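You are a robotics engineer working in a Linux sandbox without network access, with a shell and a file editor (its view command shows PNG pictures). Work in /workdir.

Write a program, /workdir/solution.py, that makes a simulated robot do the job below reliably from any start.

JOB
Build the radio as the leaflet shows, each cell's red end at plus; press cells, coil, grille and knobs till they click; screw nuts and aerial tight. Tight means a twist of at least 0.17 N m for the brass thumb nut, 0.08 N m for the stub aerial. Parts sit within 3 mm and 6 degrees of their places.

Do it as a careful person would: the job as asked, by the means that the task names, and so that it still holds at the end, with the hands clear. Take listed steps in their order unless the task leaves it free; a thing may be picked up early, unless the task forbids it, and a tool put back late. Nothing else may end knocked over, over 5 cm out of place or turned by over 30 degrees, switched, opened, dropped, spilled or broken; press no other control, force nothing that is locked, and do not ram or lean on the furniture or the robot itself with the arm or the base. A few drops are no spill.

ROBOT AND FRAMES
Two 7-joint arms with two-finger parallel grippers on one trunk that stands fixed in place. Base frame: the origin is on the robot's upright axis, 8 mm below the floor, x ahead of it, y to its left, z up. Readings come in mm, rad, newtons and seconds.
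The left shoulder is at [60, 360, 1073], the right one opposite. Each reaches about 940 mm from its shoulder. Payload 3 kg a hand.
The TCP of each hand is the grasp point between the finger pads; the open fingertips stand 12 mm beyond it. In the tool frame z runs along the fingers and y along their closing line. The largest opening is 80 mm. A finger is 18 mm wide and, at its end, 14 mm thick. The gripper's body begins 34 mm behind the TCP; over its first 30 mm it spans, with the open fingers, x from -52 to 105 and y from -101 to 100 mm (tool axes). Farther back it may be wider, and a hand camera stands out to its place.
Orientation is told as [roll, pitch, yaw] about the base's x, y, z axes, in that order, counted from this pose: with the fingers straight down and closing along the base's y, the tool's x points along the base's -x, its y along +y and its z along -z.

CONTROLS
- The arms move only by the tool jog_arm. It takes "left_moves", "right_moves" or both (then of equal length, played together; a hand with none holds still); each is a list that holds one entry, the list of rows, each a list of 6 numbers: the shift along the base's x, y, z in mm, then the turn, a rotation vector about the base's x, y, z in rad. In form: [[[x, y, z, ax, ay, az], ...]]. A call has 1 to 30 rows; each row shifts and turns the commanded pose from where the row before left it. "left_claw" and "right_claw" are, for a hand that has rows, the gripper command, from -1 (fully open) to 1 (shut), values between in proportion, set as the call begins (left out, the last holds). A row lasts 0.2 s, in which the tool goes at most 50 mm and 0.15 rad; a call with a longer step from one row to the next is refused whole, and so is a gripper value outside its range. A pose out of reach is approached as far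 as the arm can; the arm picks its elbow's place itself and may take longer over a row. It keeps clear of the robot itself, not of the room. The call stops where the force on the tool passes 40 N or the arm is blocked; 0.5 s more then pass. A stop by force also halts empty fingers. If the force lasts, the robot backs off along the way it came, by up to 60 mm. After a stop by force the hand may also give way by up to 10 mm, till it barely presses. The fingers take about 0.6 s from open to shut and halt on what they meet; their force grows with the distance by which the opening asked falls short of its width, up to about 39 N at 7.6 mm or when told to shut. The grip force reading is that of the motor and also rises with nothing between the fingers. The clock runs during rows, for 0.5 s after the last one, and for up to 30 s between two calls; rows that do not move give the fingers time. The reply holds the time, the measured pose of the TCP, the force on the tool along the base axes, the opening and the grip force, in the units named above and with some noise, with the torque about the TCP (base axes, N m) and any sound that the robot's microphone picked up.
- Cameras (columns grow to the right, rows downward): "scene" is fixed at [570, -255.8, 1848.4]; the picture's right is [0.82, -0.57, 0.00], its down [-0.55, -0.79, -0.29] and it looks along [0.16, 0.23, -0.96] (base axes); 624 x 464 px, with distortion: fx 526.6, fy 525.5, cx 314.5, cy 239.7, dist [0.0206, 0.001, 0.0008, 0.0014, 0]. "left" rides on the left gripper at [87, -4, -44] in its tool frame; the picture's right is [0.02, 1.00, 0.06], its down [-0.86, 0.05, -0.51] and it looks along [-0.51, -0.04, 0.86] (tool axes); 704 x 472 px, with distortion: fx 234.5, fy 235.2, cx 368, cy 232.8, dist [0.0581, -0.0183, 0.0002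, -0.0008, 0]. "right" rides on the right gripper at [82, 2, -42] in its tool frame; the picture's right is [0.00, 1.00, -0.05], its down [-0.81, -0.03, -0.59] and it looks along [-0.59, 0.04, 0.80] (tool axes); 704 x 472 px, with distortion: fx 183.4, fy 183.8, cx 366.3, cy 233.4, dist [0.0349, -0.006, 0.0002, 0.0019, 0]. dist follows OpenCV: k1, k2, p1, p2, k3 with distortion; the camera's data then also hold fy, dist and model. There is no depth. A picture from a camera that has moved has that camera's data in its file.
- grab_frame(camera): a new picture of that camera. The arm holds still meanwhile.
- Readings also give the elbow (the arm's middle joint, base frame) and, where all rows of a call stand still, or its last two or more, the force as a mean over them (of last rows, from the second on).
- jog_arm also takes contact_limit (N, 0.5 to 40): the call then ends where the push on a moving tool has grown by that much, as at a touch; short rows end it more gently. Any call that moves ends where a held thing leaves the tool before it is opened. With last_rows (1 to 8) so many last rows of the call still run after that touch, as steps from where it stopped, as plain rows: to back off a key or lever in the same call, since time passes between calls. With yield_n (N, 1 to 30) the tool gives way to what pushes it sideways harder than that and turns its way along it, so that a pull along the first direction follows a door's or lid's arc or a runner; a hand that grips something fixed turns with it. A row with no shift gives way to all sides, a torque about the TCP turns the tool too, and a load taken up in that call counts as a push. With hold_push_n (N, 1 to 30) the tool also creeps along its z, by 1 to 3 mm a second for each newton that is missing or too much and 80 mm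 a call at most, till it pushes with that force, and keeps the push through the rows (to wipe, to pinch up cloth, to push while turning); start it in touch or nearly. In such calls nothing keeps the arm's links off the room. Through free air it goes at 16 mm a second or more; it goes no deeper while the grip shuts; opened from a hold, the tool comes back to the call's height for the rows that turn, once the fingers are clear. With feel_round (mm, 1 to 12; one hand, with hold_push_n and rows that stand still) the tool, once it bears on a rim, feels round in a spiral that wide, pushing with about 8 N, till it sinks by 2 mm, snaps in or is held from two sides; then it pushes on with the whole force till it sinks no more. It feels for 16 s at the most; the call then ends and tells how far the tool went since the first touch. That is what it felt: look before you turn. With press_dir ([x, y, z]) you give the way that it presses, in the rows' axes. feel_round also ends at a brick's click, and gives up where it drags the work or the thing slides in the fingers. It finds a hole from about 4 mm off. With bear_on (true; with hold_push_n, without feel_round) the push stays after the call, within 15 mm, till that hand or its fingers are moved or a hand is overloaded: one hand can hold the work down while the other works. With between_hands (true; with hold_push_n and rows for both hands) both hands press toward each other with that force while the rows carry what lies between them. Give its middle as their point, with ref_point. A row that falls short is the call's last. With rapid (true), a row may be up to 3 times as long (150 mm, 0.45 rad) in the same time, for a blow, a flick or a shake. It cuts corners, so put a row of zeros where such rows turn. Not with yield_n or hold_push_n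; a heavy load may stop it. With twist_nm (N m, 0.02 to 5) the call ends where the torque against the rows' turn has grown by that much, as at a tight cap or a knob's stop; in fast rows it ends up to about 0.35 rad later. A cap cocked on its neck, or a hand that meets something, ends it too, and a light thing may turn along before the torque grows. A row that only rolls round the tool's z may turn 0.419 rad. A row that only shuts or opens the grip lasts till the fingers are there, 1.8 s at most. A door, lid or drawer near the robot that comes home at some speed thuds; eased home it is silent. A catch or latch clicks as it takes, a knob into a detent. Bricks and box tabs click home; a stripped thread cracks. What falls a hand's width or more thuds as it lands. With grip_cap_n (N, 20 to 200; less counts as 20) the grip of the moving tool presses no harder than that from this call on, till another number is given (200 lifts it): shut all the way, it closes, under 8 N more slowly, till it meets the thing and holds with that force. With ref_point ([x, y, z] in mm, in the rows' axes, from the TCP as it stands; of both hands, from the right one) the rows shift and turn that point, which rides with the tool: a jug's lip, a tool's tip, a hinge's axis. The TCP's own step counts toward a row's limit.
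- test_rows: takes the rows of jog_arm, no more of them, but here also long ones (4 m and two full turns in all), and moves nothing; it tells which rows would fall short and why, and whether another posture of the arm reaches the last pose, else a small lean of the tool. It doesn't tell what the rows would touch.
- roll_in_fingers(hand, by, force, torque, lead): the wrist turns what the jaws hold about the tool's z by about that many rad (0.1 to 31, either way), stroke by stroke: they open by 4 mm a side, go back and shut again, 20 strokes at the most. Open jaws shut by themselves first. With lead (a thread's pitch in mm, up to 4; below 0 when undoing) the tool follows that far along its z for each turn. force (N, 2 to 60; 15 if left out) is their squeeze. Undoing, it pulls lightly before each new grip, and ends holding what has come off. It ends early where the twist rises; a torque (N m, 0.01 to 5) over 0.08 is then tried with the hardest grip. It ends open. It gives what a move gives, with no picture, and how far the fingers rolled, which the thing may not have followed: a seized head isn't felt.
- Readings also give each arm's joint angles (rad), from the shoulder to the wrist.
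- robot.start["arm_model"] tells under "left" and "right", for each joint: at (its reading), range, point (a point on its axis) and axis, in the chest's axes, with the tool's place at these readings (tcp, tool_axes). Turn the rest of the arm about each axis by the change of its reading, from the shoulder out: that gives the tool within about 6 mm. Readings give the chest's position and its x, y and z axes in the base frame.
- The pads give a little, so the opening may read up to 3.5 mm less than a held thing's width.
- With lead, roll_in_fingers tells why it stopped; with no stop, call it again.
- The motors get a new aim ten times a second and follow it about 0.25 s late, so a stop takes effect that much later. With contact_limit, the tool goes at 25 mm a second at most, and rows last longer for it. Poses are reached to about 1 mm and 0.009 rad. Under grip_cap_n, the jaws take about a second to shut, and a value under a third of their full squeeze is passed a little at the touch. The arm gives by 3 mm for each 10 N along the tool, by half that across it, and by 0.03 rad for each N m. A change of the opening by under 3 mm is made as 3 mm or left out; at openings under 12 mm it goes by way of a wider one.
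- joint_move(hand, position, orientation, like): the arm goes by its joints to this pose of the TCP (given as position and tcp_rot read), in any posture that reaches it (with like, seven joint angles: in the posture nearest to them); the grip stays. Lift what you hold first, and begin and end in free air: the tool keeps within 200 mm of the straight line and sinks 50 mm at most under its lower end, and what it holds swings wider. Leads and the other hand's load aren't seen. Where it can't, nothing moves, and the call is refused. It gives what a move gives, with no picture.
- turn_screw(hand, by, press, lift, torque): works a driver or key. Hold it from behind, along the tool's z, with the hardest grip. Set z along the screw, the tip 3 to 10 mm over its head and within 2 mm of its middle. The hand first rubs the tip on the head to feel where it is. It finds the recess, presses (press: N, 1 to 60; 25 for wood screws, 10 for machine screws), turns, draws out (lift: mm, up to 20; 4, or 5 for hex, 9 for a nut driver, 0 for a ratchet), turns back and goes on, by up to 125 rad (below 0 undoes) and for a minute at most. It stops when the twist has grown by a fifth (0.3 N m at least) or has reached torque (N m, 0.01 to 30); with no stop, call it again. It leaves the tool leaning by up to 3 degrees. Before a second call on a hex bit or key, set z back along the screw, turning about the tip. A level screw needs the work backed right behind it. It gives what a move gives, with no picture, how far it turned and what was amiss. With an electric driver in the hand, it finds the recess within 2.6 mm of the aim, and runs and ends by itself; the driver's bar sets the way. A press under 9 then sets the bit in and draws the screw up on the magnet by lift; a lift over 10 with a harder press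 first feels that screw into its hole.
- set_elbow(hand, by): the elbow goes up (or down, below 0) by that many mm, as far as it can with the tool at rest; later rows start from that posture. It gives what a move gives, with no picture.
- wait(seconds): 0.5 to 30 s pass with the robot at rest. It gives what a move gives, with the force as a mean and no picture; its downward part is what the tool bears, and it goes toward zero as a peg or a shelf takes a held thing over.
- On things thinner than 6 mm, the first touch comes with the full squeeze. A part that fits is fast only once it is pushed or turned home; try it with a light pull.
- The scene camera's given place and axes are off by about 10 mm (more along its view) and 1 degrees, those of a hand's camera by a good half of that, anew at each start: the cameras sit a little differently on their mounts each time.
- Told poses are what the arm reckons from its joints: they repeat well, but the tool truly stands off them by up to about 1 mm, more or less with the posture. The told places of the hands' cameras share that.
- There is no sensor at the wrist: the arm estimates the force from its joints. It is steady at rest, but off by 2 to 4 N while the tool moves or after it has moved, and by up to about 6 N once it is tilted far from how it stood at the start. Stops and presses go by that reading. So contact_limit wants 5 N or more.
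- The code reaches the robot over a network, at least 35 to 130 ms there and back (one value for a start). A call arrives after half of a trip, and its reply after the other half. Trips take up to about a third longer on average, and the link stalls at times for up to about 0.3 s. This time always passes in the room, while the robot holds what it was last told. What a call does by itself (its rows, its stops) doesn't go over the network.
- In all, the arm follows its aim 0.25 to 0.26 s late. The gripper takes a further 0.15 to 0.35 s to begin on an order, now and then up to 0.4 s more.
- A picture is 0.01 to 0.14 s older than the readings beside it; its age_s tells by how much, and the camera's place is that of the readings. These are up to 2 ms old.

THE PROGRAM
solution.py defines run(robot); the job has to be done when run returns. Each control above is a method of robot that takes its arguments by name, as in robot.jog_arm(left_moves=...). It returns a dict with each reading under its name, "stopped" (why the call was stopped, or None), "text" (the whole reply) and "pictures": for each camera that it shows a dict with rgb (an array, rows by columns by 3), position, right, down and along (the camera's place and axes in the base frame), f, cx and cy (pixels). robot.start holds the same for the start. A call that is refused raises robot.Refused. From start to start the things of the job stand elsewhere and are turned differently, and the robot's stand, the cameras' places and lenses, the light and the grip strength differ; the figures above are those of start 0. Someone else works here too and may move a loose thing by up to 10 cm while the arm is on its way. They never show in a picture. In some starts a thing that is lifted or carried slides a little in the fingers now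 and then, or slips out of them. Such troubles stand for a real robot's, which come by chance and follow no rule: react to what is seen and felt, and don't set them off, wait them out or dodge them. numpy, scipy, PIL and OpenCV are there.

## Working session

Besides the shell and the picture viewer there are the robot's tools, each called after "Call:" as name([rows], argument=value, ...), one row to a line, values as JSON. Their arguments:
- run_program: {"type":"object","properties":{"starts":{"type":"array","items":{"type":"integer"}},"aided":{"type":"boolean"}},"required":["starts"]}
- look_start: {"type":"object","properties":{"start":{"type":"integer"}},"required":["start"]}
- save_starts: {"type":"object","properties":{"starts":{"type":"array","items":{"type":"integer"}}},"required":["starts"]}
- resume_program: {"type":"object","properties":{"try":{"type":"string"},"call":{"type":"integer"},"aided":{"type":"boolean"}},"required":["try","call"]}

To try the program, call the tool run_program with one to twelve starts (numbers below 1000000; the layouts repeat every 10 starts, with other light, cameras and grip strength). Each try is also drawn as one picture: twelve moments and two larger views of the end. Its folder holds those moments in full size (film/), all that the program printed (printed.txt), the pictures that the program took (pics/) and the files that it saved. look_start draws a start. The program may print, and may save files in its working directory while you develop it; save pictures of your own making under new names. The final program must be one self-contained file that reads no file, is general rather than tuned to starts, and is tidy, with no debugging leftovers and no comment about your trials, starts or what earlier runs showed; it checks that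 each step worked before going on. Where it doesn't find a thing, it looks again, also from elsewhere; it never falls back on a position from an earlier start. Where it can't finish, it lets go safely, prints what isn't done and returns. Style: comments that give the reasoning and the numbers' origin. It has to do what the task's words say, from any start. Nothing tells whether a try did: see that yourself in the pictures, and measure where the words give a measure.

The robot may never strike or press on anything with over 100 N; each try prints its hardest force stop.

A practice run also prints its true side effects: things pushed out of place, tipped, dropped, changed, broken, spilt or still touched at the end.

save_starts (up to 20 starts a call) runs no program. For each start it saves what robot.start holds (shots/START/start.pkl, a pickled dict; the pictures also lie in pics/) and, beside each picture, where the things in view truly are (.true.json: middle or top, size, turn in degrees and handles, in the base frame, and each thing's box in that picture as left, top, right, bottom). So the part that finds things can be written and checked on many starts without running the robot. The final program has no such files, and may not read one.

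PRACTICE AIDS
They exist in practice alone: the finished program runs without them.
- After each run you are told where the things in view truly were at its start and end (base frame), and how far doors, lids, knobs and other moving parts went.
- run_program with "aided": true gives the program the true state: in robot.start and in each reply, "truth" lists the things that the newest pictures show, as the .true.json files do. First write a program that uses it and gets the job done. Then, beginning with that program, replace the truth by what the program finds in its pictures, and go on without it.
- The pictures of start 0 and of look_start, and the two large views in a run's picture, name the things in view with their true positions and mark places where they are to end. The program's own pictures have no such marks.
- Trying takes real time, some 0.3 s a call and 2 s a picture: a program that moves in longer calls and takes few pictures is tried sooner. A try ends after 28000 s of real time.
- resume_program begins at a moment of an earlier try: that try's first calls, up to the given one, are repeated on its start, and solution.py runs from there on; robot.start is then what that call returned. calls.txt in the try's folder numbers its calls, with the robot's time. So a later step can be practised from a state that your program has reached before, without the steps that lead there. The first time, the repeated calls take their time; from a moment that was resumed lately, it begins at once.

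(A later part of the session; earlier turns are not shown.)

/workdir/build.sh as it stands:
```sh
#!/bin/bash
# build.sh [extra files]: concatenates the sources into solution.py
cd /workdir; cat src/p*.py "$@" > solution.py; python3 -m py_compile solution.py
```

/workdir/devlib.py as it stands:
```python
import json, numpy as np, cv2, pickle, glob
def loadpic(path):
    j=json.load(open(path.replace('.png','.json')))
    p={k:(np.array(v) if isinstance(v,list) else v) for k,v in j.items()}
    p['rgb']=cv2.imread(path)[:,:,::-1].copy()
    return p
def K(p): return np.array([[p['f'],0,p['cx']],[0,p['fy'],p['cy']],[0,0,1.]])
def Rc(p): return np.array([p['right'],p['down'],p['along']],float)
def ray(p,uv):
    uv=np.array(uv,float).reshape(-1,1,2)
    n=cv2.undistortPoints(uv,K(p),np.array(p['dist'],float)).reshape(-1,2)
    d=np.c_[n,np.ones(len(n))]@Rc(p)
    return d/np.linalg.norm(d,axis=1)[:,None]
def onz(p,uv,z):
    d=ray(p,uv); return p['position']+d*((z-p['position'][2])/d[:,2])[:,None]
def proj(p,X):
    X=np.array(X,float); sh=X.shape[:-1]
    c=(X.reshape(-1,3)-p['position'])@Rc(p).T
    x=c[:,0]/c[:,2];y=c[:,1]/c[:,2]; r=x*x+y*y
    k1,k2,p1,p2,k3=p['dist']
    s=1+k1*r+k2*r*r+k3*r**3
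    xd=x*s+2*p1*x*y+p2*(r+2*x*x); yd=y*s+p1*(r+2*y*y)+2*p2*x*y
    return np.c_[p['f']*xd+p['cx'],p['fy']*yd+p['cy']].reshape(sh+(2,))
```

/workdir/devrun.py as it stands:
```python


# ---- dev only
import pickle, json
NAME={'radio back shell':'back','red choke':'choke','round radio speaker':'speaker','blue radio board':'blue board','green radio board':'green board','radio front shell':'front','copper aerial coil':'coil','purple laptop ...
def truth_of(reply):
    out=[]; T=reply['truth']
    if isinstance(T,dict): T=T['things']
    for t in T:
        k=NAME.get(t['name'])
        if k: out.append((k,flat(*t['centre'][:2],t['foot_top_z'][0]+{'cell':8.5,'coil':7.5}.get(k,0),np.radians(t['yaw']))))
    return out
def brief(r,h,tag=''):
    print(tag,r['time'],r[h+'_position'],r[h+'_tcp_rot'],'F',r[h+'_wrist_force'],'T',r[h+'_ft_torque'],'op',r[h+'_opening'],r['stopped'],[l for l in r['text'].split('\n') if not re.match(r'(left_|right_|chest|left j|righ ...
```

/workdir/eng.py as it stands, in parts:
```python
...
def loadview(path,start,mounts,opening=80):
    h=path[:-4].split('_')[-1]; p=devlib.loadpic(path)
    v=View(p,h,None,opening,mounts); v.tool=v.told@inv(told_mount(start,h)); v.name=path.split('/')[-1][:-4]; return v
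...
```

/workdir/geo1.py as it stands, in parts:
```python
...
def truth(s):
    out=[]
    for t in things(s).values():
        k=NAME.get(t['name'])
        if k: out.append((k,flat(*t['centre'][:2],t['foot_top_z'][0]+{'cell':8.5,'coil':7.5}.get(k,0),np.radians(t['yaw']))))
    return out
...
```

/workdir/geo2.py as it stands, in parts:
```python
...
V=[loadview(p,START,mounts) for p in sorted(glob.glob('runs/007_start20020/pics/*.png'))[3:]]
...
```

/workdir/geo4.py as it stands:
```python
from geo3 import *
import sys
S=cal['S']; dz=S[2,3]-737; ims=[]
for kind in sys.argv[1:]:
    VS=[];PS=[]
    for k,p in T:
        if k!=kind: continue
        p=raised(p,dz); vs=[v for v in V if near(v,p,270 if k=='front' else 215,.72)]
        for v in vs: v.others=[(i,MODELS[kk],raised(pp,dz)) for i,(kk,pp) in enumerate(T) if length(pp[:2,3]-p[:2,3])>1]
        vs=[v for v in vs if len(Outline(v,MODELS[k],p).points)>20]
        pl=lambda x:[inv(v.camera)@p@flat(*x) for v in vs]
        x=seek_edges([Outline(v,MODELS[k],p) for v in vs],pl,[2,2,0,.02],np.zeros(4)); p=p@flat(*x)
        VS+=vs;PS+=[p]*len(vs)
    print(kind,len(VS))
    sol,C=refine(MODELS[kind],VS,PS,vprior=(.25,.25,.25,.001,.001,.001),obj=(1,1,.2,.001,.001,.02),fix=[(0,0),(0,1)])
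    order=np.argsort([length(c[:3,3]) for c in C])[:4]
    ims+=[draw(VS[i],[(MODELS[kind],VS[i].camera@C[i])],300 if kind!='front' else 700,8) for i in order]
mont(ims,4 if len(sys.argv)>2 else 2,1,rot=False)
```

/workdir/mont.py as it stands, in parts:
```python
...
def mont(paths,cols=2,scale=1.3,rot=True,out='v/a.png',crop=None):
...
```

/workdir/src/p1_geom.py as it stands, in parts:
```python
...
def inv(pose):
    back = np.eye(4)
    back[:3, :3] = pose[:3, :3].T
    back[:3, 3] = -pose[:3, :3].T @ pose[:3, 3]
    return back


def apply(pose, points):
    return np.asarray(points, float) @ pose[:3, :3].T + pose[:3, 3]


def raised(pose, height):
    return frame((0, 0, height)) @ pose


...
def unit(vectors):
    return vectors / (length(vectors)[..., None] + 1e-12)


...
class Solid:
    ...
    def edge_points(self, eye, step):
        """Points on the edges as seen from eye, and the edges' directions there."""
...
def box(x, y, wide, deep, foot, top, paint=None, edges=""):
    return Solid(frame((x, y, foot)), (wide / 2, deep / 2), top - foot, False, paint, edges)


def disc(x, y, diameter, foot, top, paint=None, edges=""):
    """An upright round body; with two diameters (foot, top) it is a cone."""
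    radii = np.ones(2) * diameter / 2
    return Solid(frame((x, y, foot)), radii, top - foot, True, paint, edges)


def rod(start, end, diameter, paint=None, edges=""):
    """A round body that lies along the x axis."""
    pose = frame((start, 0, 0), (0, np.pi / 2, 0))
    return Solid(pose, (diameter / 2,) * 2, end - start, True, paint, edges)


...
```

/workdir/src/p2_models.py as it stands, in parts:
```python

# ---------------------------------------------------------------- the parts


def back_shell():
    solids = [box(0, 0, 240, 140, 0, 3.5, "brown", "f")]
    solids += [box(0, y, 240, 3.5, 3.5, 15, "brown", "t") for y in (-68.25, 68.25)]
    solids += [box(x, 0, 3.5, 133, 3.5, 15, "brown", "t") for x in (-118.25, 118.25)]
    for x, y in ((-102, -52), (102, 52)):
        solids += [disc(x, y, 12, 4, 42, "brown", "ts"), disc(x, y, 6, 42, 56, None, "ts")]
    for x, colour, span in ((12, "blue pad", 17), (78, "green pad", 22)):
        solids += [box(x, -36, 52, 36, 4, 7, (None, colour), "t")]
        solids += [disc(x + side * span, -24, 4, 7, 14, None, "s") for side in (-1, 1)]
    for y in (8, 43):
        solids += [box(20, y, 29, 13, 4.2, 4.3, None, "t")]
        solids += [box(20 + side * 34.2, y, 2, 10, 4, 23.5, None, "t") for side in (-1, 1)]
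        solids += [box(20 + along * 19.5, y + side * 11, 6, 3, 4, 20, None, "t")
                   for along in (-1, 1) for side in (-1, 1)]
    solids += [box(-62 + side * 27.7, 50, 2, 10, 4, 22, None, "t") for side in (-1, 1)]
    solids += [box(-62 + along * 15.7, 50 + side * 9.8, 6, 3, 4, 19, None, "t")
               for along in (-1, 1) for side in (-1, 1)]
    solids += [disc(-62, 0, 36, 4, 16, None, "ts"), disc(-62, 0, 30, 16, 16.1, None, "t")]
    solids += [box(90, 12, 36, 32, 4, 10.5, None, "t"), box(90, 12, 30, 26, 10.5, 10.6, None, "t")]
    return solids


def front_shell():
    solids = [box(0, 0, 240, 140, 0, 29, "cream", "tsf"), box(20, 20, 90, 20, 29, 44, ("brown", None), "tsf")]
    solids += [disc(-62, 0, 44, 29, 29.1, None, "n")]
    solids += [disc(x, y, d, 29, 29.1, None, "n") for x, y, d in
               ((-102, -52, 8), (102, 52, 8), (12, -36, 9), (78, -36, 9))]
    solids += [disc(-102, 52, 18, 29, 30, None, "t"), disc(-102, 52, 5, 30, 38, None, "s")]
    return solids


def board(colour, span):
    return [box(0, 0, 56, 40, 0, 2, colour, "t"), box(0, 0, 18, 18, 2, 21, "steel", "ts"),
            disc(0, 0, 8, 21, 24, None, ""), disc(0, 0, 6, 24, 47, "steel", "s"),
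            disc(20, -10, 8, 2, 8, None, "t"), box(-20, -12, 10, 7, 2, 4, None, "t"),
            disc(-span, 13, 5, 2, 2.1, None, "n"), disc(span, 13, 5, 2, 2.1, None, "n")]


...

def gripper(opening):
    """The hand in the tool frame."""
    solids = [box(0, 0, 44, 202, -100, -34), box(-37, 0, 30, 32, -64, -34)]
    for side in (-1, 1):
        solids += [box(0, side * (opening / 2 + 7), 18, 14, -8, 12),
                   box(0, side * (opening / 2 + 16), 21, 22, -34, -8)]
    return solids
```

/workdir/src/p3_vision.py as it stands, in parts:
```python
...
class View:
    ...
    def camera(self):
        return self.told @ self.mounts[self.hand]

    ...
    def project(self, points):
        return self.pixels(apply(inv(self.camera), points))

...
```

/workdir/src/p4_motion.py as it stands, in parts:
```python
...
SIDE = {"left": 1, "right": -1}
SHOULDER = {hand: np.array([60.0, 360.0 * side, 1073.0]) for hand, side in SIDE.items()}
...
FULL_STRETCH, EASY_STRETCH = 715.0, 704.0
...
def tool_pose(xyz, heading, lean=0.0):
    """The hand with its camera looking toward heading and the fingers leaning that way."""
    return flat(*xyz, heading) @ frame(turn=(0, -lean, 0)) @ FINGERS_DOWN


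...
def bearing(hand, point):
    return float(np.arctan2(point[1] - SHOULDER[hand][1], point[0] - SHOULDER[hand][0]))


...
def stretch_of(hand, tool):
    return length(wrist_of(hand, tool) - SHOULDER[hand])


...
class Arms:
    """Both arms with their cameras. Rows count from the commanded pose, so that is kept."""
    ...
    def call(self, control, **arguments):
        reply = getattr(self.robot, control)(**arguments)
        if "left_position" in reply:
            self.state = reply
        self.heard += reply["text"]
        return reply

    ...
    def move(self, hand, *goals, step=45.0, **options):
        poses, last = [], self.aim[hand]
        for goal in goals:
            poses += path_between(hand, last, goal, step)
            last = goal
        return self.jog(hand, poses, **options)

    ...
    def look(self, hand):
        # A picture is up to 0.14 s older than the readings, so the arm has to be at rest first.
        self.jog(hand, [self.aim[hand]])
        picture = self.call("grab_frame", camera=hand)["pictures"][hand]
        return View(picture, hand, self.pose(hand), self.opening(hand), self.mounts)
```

View /workdir/v/a.png

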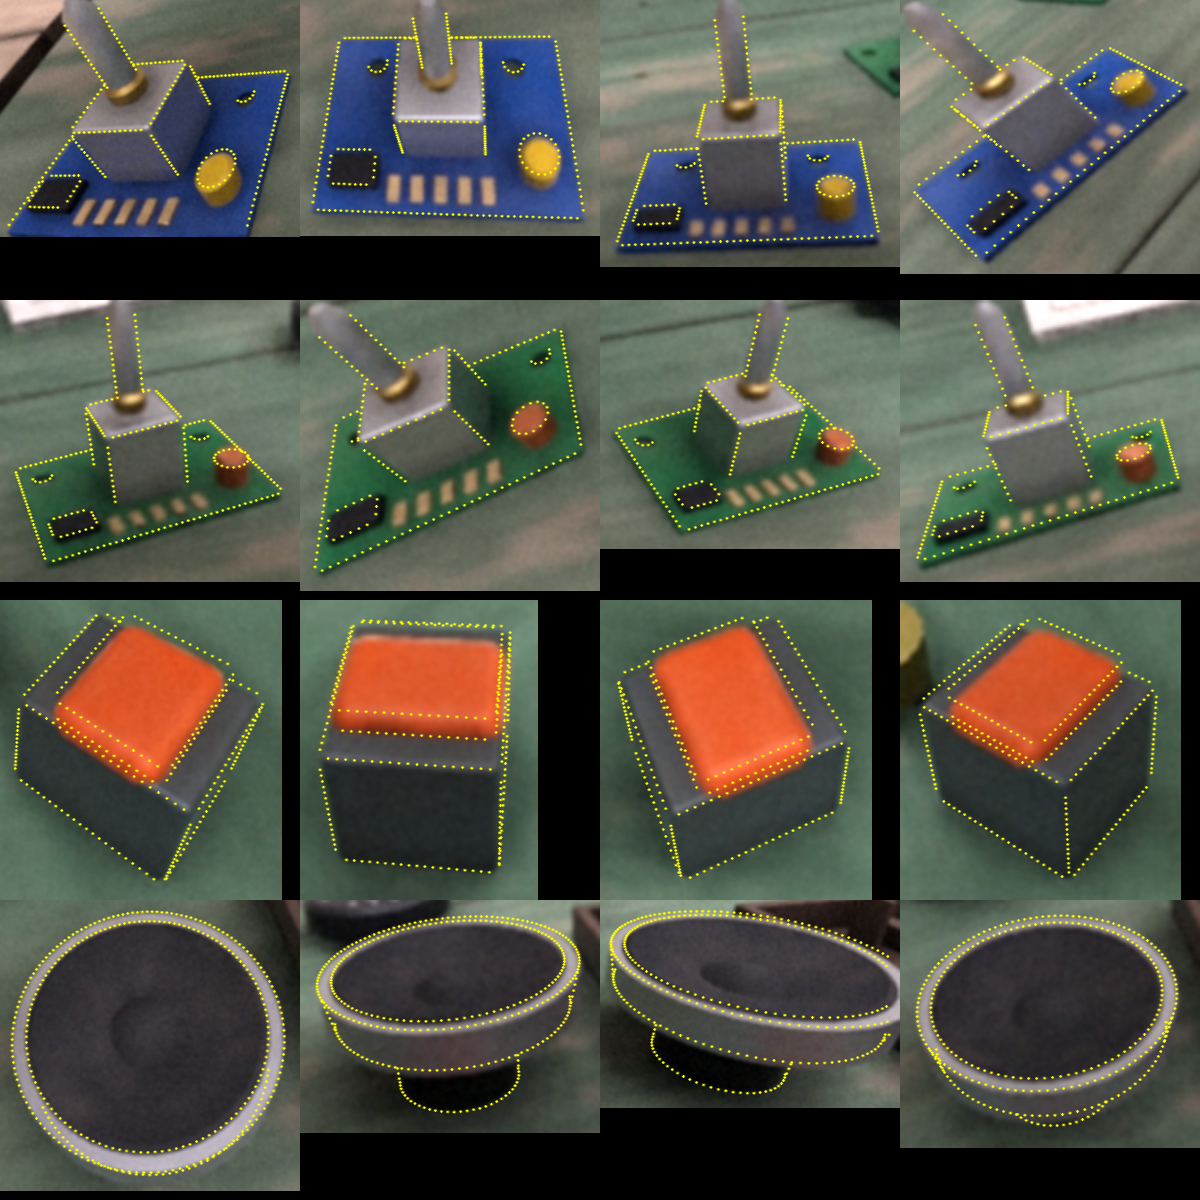

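```bash
cd /workdir; sed -i 's/dz=S\[2,3\]-737;/dz=0.3;/' geo4.py; python3 geo4.py front speaker choke | head -30; python3 geo4.py cell coil nut "red knob" "white knob" aerial grille; python3 -c "
import cv2; im=cv2.imread('v/a.png'); import numpy as np
im=np.vstack([im,np.zeros((300,1200,3),np.uint8)]); cv2.imwrite('v/a.png',cv2.resize(np.hstack([im[:1200],im[1200:2400]]),None,fx=.75,fy=.75,interpolation=cv2.INTER_AREA))"
```

```text
front 8
sup 0.94 rms 0.27 obj [ 0.266 -0.018 -0.094  0.     0.001  0.   ]
   0 box -0.0 0.0 size 240.1 139.9 z 0.4 28.3
   1 box 20.2 20.1 size 89.8 19.9 z (29.0) 43.4
   2 round -61.8 -0.0 size 46.7 (46.7) z (28.3) 28.4
   3 round -101.9 -52.0 size 7.3 (7.3) z (28.3) 28.4
   4 round 102.1 52.0 size 7.2 (7.2) z (28.1) 28.2
   5 round 12.1 -36.0 size 9.3 (9.3) z (28.2) 28.3
   6 round 78.2 -36.0 size 9.2 (9.2) z (28.2) 28.3
   7 round -100.0 50.2 size 18.2 (18.2) z (29.0) 29.4
   8 round -101.2 51.4 size 4.6 (4.6) z (30.0) (38.0)
speaker 6
sup 0.88 rms 0.35 obj [ 0.471  0.419 -0.001 -0.     0.    -0.   ]
   0 round 0.0 0.0 size 26.7 (26.7) z 0.3 (14.0)
   1 round 0.0 0.1 size 55.6 56.0 z 19.4 28.7
   2 round -0.0 0.1 size 50.4 (50.4) z (28.6) 28.7
choke 12
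sup 0.76 rms 0.5 obj [-0.027  0.108 -0.036 -0.    -0.     0.005]
   0 box 0.0 -0.0 size 27.4 23.3 z -0.3 22.8
   1 box -0.1 0.4 size 17.1 23.5 z 23.0 25.4
cell 20
sup 0.81 rms 0.42 obj [-0.147 -0.292 -0.138 -0.    -0.     0.004 -0.154 -0.443 -0.131  0.
 -0.     0.012]
   0 round -0.0 -0.0 size 18.1 (18.1) z -31.8 (22.0)
   1 round 0.2 -0.0 size 17.6 (17.6) z 21.5 31.1
coil 8
sup 0.76 rms 0.5 obj [-0.237 -0.264 -0.095  0.    -0.     0.005]
   0 round -0.0 -0.0 size 15.6 (15.6) z (-19.0) (18.8)
   1 round 0.4 -0.2 size 9.9 (9.9) z (-26.1) (-20.0)
   2 round -0.0 -0.0 size 10.0 (10.0) z (20.0) (25.8)
nut 18
sup 0.75 rms 0.44 obj [ 0.268 -0.052  0.064  0.     0.    -0.     0.258  0.46  -0.092  0.
  0.     0.   ]
   0 round 0.0 0.0 size 24.6 (24.6) z -0.5 14.5
   1 round 0.0 -0.0 size 6.3 (6.3) z (14.5) 14.6
red knob 6
sup 0.75 rms 0.51 obj [-0.187  0.796 -0.003  0.     0.    -0.   ]
   0 round -0.0 0.0 size 24.5 20.4 z 0.2 17.7
white knob 4
sup 0.75 rms 0.49 obj [ 0.362  0.531 -0.017  0.     0.    -0.   ]
   0 round 0.0 0.0 size 32.4 28.2 z -0.3 17.4
aerial 5
sup 0.71 rms 0.57 obj [ 0.208  0.271  0.037 -0.    -0.    -0.   ]
   0 round 0.0 0.0 size 22.8 (22.8) z -0.8 15.3
   1 round 0.0 -0.0 size 11.3 (11.3) z 18.2 (63.0)
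   2 round 0.0 0.1 size 12.3 (12.3) z (63.0) 68.4
grille 2
sup 0.78 rms 0.52 obj [-0.21  0.11 -0.02  0.    0.    0.  ]
   0 round -0.0 0.0 size 55.0 (55.0) z 5.5 14.3
```

View /workdir/v/a.png

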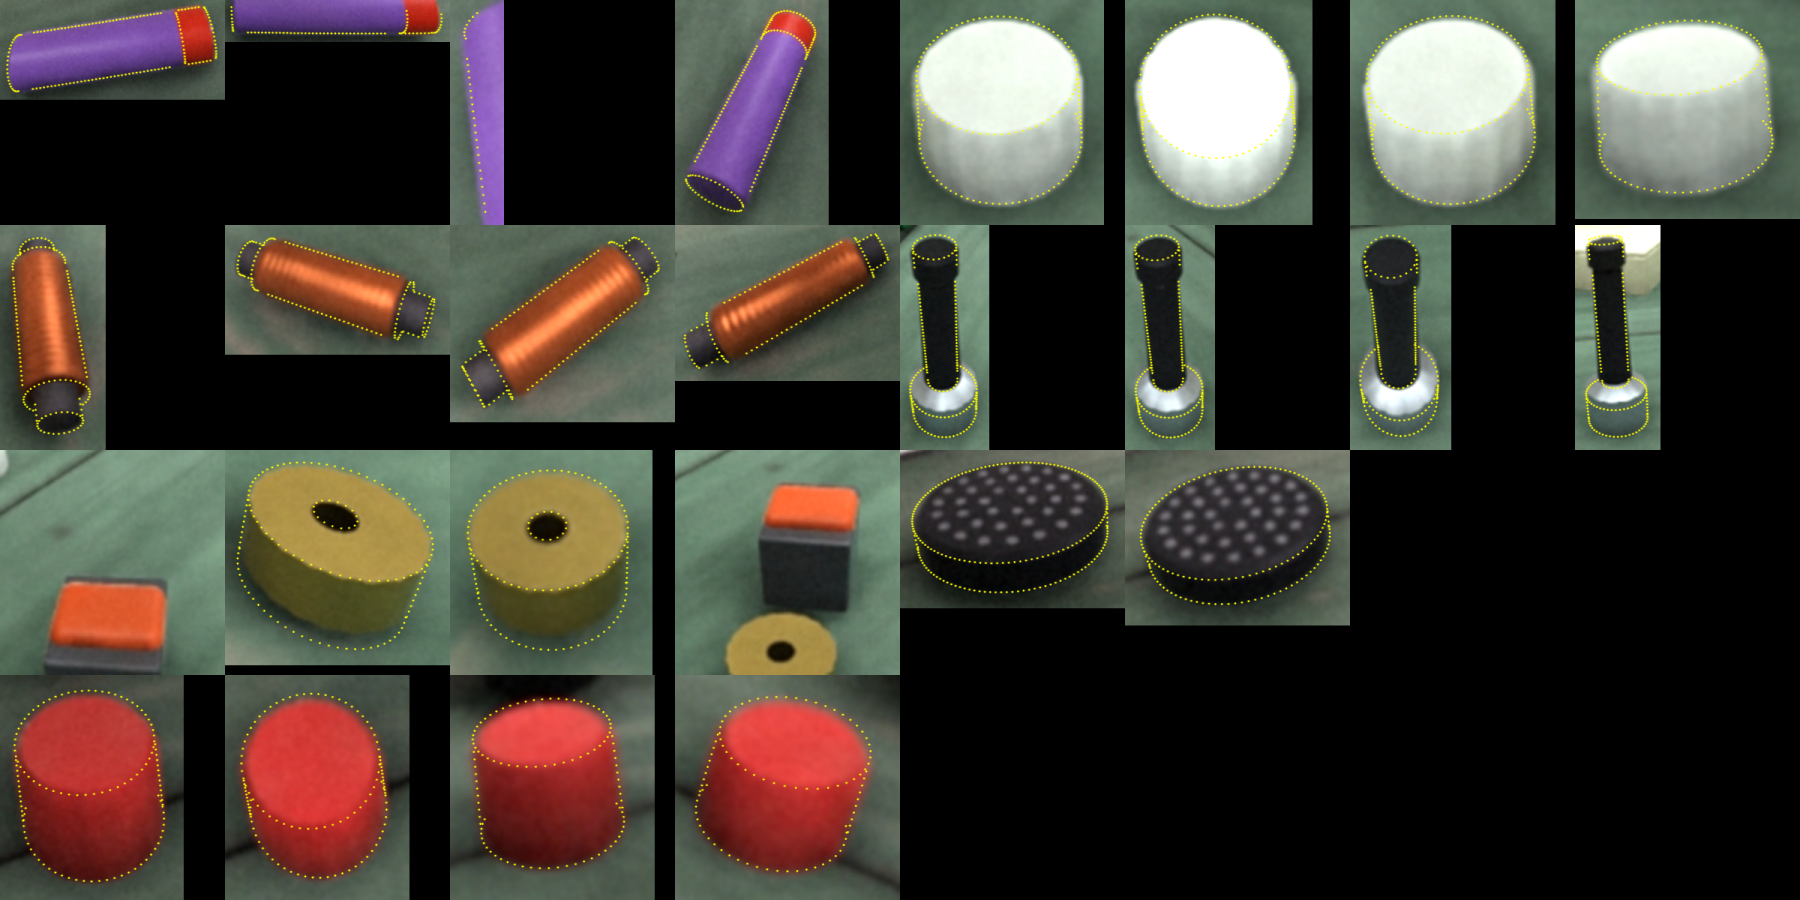

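```bash
cd /workdir; python3 - <<'E'
s=open('src/p2_models.py').read()
s='''

# ---------------------------------------------------------------- the parts
# Shapes were measured from close pictures, to about 0.2 mm. Each part's frame has its origin
# in the middle of its underside (cell and coil: on the axis). The shells' x runs along the
# long side from the speaker to the choke, their y toward the coil.

POSTS = ((-102, -52), (102, 52))
SHAFTS = {"blue board": (12, -36), "green board": (78, -36)}
PEG_SPAN = {"blue board": 17, "green board": 22}
CELL_ROWS = (43, 8)
CELL_X, COIL_AT, SPEAKER_AT, CHOKE_AT, AERIAL_AT = 20, (-62, 50), (-62, 0), (90, 12), (-100, 50)
FLOOR, RIM, FACE = 4.0, 15.0, 28.4  # back shell's floor and rim; front shell's face over its edge


def back_shell():
    solids = [box(0, 0, 240, 140, 0, FLOOR, "brown")]
    solids += [box(0, y, 240, 3.6, FLOOR, RIM, "brown", "t") for y in (-68.2, 68.2)]
    solids += [box(x, 0, 3.6, 133, FLOOR, RIM, "brown", "t") for x in (-118.2, 118.2)]
    for post in POSTS:
        solids += [disc(*post, 12, FLOOR, 41, "brown", "s"), disc(*post, 5.8, 41, 57, None, "s")]
    for name, (x, y) in SHAFTS.items():
        solids += [box(x, y, 51.8, 35.8, FLOOR, 7, (None, name.replace("board", "pad")), "t")]
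        solids += [disc(x + side * PEG_SPAN[name], y + 12, 4, 7, 15, None, "s") for side in (-1, 1)]
    corners = list(itertools.product((-1, 1), repeat=2))
    for y in CELL_ROWS:
        solids += [box(CELL_X, y, 29, 13, FLOOR, FLOOR + 0.3, None, "t")]  # the minus and plus label
        solids += [box(CELL_X + side * 34.4, y, 2.2, 10, FLOOR, 23.7, None, "t") for side in (-1, 1)]
        solids += [box(CELL_X + a * 19.5, y + b * 10.9, 6, 3, FLOOR, 20, None, "t") for a, b in corners]
    x, y = COIL_AT
    solids += [box(x + side * 27.9, y, 2.2, 10, FLOOR, 22.2, None, "t") for side in (-1, 1)]
    solids += [box(x + a * 15.6, y + b * 9.9, 6, 3, FLOOR, 19, None, "t") for a, b in corners]
    solids += [disc(*SPEAKER_AT, 35.5, FLOOR, 16.3, None, "s"), disc(*SPEAKER_AT, 29.7, 16.3, 16.4, None, "t")]
    solids += [box(*CHOKE_AT, 35.3, 31.2, FLOOR, 10.7, None, "t"), box(*CHOKE_AT, 30.2, 26.1, 10.7, 10.8, None, "t")]
    return solids


def front_shell():
    solids = [box(0, 0, 240, 140, 0, FACE, "cream", "tsf"), box(20, 20, 90, 20, FACE, 43.5, ("brown", None), "tsf")]
    holes = [(*SPEAKER_AT, 46.7)] + [(*at, 7.3) for at in POSTS] + [(*at, 9.3) for at in SHAFTS.values()]
    solids += [disc(x, y, width, FACE, FACE + 0.1, "hole", "n") for x, y, width in holes]
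    return solids + [disc(*AERIAL_AT, 18.2, FACE, 29.4, None, "t"), disc(*AERIAL_AT, 5, 29.4, 38, None, "s")]


def board(name):
    colour, cap = ("blue", "yellow") if name == "blue board" else ("green", "copper")
    return [box(0, 0, 56, 40, 0, 1.6, colour, "t"), box(0, 0, 17.8, 17.8, 1.6, 21.2, "steel", "ts"),
            disc(0, 0, 8.5, 21.2, 24), disc(0, 0, 6, 24, 50, "steel", "s"),
            disc(20, -11, 8, 1.6, 9, cap, "ts"), box(-19.5, -12.3, 10.5, 7, 1.6, 4.3, "black", "t")] + [
                disc(side * PEG_SPAN[name], 12, 5.1, 1.6, 1.7, None, "n") for side in (-1, 1)]


MODELS = {
    "back": back_shell(),
    "front": front_shell(),
    "coil": [rod(-19, 19, 15.5, "copper", "s"), rod(-26, -19, 10, "black", "sf"), rod(19, 26, 10, "black", "st")],
    "cell": [rod(-31.9, 21.5, 17.9, "purple", "sf"), rod(21.5, 31.2, 17.7, "red", "stf")],
    "choke": [box(0, 0, 27.5, 23.5, 0, 22.8, "black", "tsf"), box(0, 0, 17, 23, 22.8, 25.8, "orange", "t")],
    "speaker": [disc(0, 0, 27, 0, 19.4, "black", "sf"), disc(0, 0, 56, 19.4, 28.7, "steel", "tsf"),
                disc(0, 0, 50.4, 28.7, 28.8, "black", "t")],
    "blue board": board("blue board"),
    "green board": board("green board"),
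    "nut": [disc(0, 0, 14, 0, 4), disc(0, 0, 24.6, 4, 14.6, "brass", "tsf"), disc(0, 0, 6.3, 14.6, 14.7, "black", "t")],
    "grille": [disc(0, 0, 45, 0, 5.6), disc(0, 0, 55.4, 5.6, 14.4, "black", "tsf")],
    "red knob": [disc(0, 0, (24.5, 20.4), 0, 17.6, "red", "tsf")],
    "white knob": [disc(0, 0, (32.4, 28.2), 0, 17.6, "white", "tsf")],
    "aerial": [disc(0, 0, 22.8, 0, 15.3, None, "tsf"), disc(0, 0, (22, 13), 15.3, 18.5),
               disc(0, 0, 11.3, 18.5, 63, "black", "sf"), disc(0, 0, 12.6, 63, 69, "black", "ts")],
}


'''+s[s.index('def gripper'):]
open('src/p2_models.py','w').write(s)
E
python3 geo3.py | grep -E "^ +(15|22|35|36|1|9) |sup|\[" ;  python3 geo4.py cell coil nut aerial choke "green board"| grep -v '^ *-\?0\.'; cat > t.py <<'E'
from geo3 import *
ims=[]
def wire(v,solids,pose,im,sc):
    for s in solids:
        s=copy.copy(s); s.edges='tsf'; P,_=s.edge_points(apply(inv(pose),v.camera[:3,3]),1.5)
        for q in v.project(apply(pose,P)): cv2.circle(im,tuple(((q+.5)*sc*16).astype(int)),10,(0,255,255),-1,cv2.LINE_AA,4)
v=V[0]; im=cv2.resize(v.image[:,:,::-1].astype(np.uint8),None,fx=2,fy=2); wire(v,gripper(80)[2:],v.tool,im,2); ims.append(cv2.rotate(im,cv2.ROTATE_180)[:400])
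m={'left':np.eye(4)}
v=loadview('runs/006_start10/pics/039_left.png',10,m); im=cv2.resize(v.image[:,:,::-1].astype(np.uint8),None,fx=4,fy=4,interpolation=cv2.INTER_CUBIC)
t=tool_pose((600.1,-120.4,1000.1),-1.573); wire(v,gripper(80),t,im,4); a=cv2.rotate(im,cv2.ROTATE_180)[400:1150,900:1950]
v=loadview('runs/006_start10/pics/025_left.png',10,m); im=cv2.resize(v.image[:,:,::-1].astype(np.uint8),None,fx=4,fy=4,interpolation=cv2.INTER_CUBIC)
t=tool_pose((599.8,-120.2,1000.7),0); wire(v,gripper(80)+[box(93,0,26,26,-62,-30)],t,im,4); ims.append(np.hstack([a,cv2.rotate(im,cv2.ROTATE_180)[400:1150,1150:2000]]))
mont(ims,1,.8,rot=False)
E
python3 t.py
```

```text
sup 0.85 rms 0.37 obj [-0.018  0.083 -0.489 -0.001  0.001 -0.   ]
   1 box -0.2 68.2 size 240.2 3.7 z (4.0) 14.6
   9 round -5.0 -24.1 size 4.1 (4.1) z (7.0) (15.0)
   15 box -14.4 43.0 size 2.3 9.9 z (4.0) 23.6
   22 box -14.4 8.0 size 2.2 9.9 z (4.0) 23.6
   35 round -62.0 -0.1 size 29.6 (29.6) z (16.9) 17.0
   36 box 90.3 11.9 size 35.3 31.0 z (4.0) 10.7
[-6.7800e-02 -6.1000e-03 -3.5660e-01 -1.4000e-03  1.3000e-03 -2.0000e-04
  1.2623e+00 -2.8957e+00 -7.2430e+00 -8.9000e-03  8.0000e-03  4.6000e-03] [0.22055225 0.15349574 0.18302659 0.07942191 0.07574616 0.08953361] [746.38444844 -39.30616258 737.61636226]
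cell 20
sup 0.81 rms 0.42 obj [-0.043  0.325 -0.09   0.    -0.     0.004 -0.079 -0.45  -0.071 -0.
   0 round -0.0 -0.0 size 18.2 (18.2) z -31.9 (21.5)
   1 round 0.2 -0.0 size 17.6 (17.6) z 21.4 31.0
coil 8
sup 0.82 rms 0.38 obj [ 0.11  -0.36   0.076 -0.    -0.    -0.015]
   0 round 0.0 -0.0 size 15.7 (15.7) z (-19.0) (19.0)
   1 round 0.1 -0.0 size 9.9 (9.9) z (-25.9) (-19.0)
   2 round -0.2 0.1 size 10.0 (10.0) z (19.0) (26.1)
nut 18
sup 0.85 rms 0.33 obj [ 0.283 -0.06   0.067  0.     0.    -0.     0.264  0.418 -0.074  0.
   0 round 0.0 0.0 size 24.6 (24.6) z 3.7 14.6
   1 round 0.0 -0.0 size 6.3 (6.3) z (14.5) 14.6
aerial 5
sup 0.71 rms 0.57 obj [ 0.242  0.214 -0.013 -0.    -0.     0.   ]
   0 round 0.0 0.0 size 22.8 (22.8) z -0.6 15.5
   1 round 0.0 0.0 size 11.3 (11.3) z 18.5 (63.0)
   2 round 0.0 0.1 size 12.3 (12.3) z (63.0) 68.6
choke 12
sup 0.74 rms 0.49 obj [-0.024  0.107 -0.009 -0.    -0.     0.003]
   0 box -0.0 -0.0 size 27.4 23.5 z -0.2 22.9
   1 box 0.0 0.3 size 17.4 23.3 z (22.8) 25.4
green board 5
sup 0.79 rms 0.42 obj [-0.425  0.764 -0.002  0.    -0.     0.016]
   0 box -0.0 0.0 size 56.9 39.8 z (0.0) 1.3
   1 box 0.0 -0.5 size 17.5 18.1 z (1.6) 21.3
   2 round 0.1 -0.7 size 6.0 (6.0) z (24.0) (50.0)
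   3 round 20.0 -11.8 size 7.9 (7.9) z (1.6) 9.1
   4 box -19.3 -12.6 size 11.7 6.6 z (1.6) 4.0
   5 round -21.8 11.4 size 4.9 (4.9) z (2.0) (2.1)
   6 round 22.0 (11.6) size 4.3 (4.3) z (1.5) (1.6)
```

View /workdir/v/a.png

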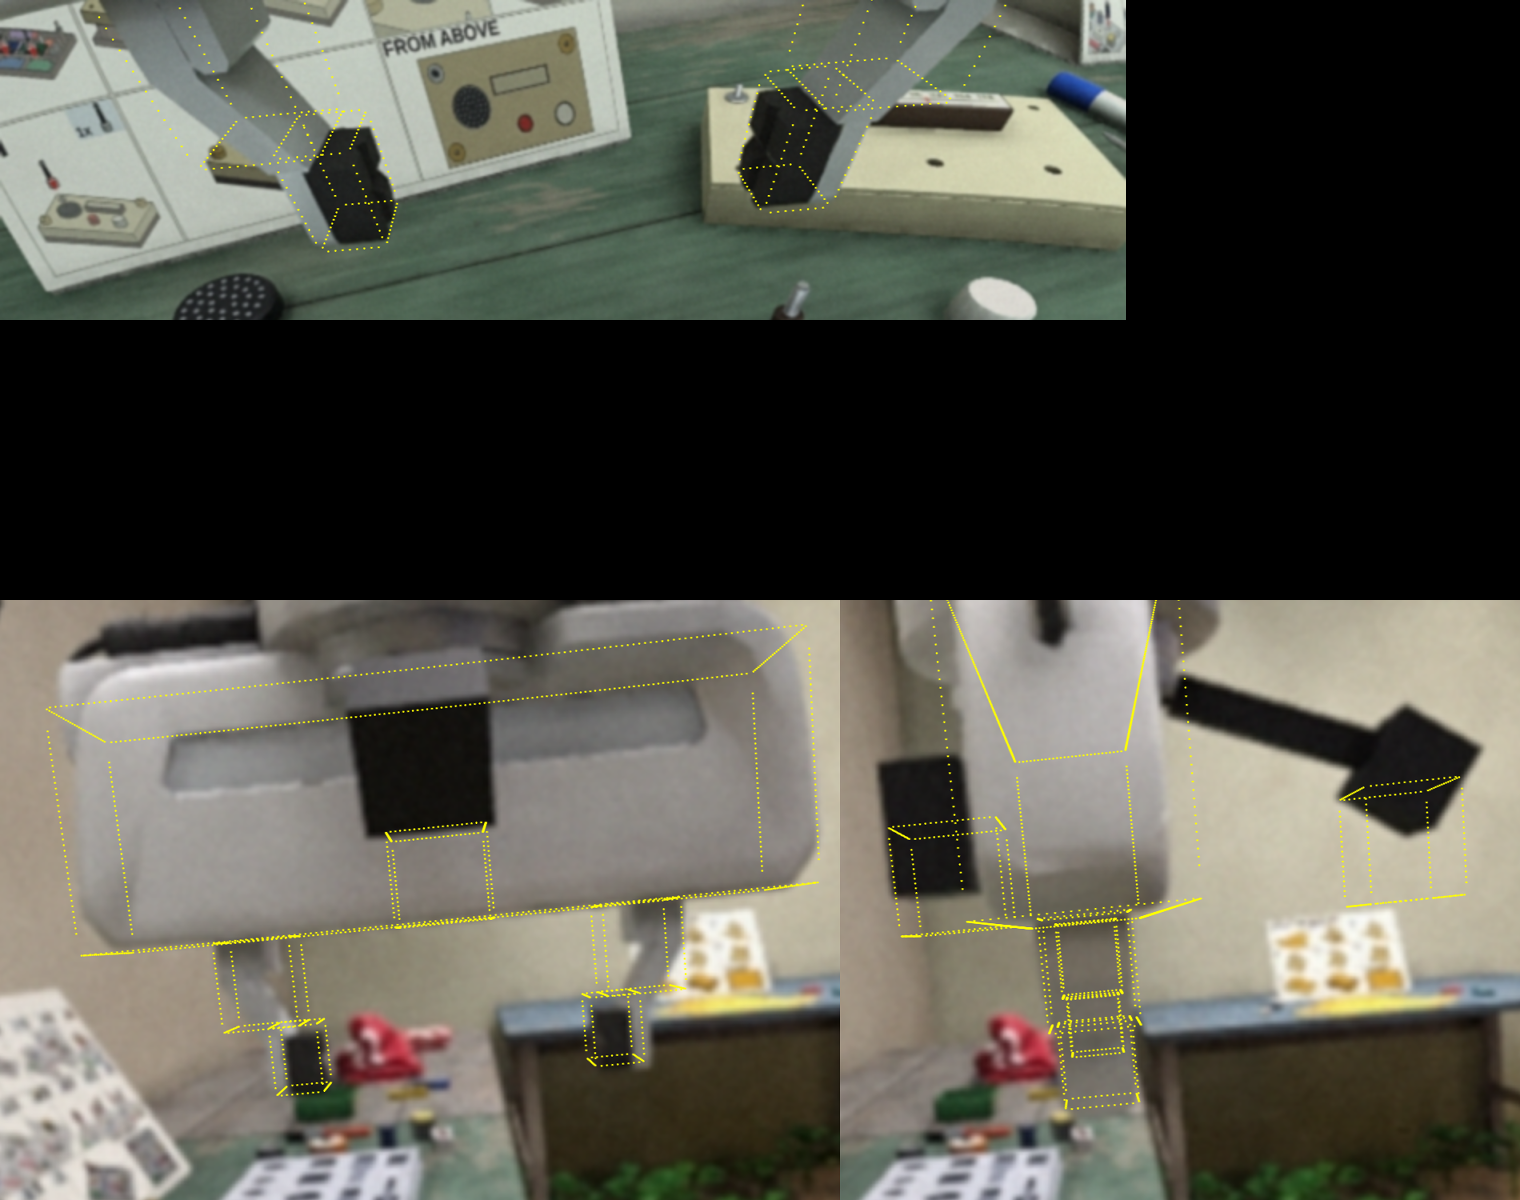

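```bash
cd /workdir
cat > ex2.py <<'E'
def pull_in(hand,pose,stretch=EASY_STRETCH):
    pose=pose.copy()
    while stretch_of(hand,pose)>=stretch: pose[:2,3]+=3*unit(SHOULDER[hand][:2]-pose[:2,3])
    return pose
def run(robot):
    A=Arms(robot); D=np.radians; T=truth_of(robot.start)
    park={h:tool_pose((450,470*SIDE[h],1020),0) for h in SIDE}
    r=robot.grab_frame(camera='scene'); 
    S=None
    for h in SIDE: A.move(h,park[h])
    for h in SIDE:
        for x,y,z,l in ((570,280,1000,-.05),(770,270,980,0),(620,40,1000,-.05)):
            A.move(h,pull_in(h,tool_pose((x,y*SIDE[h],z),0,l))); A.look(h)
            T+=truth_of(A.state)
        S=[p for k,p in T if k=='back'][0]
        b=bearing(h,S[:3,3])
        for turn,lean,back,up in ((0,.5,60,110),(1.3,-.1,0,130),(-1.3,-.1,0,130),(-2.7,-.35,-10,130)):
            hd=b+SIDE[h]*turn
            A.move(h,pull_in(h,tool_pose(S[:3,3]+(-back*np.cos(hd),-back*np.sin(hd),up),hd,lean))); A.look(h)
        A.move(h,tool_pose(raised(A.aim[h],60)[:3,3],0),park[h])
    if abs(robot.start['left_position'][0]-555.6)<.2:
      for d in ((.2,0,0),(0,.2,0),(0,0,.2)):
        print(d,A.state['right_position'],[robot.jog_arm(right_moves=[[[*d,0,0,0]]])['right_position'] for i in range(12)])
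E
./build.sh devrun.py ex2.py
```

```text
(no output)
```

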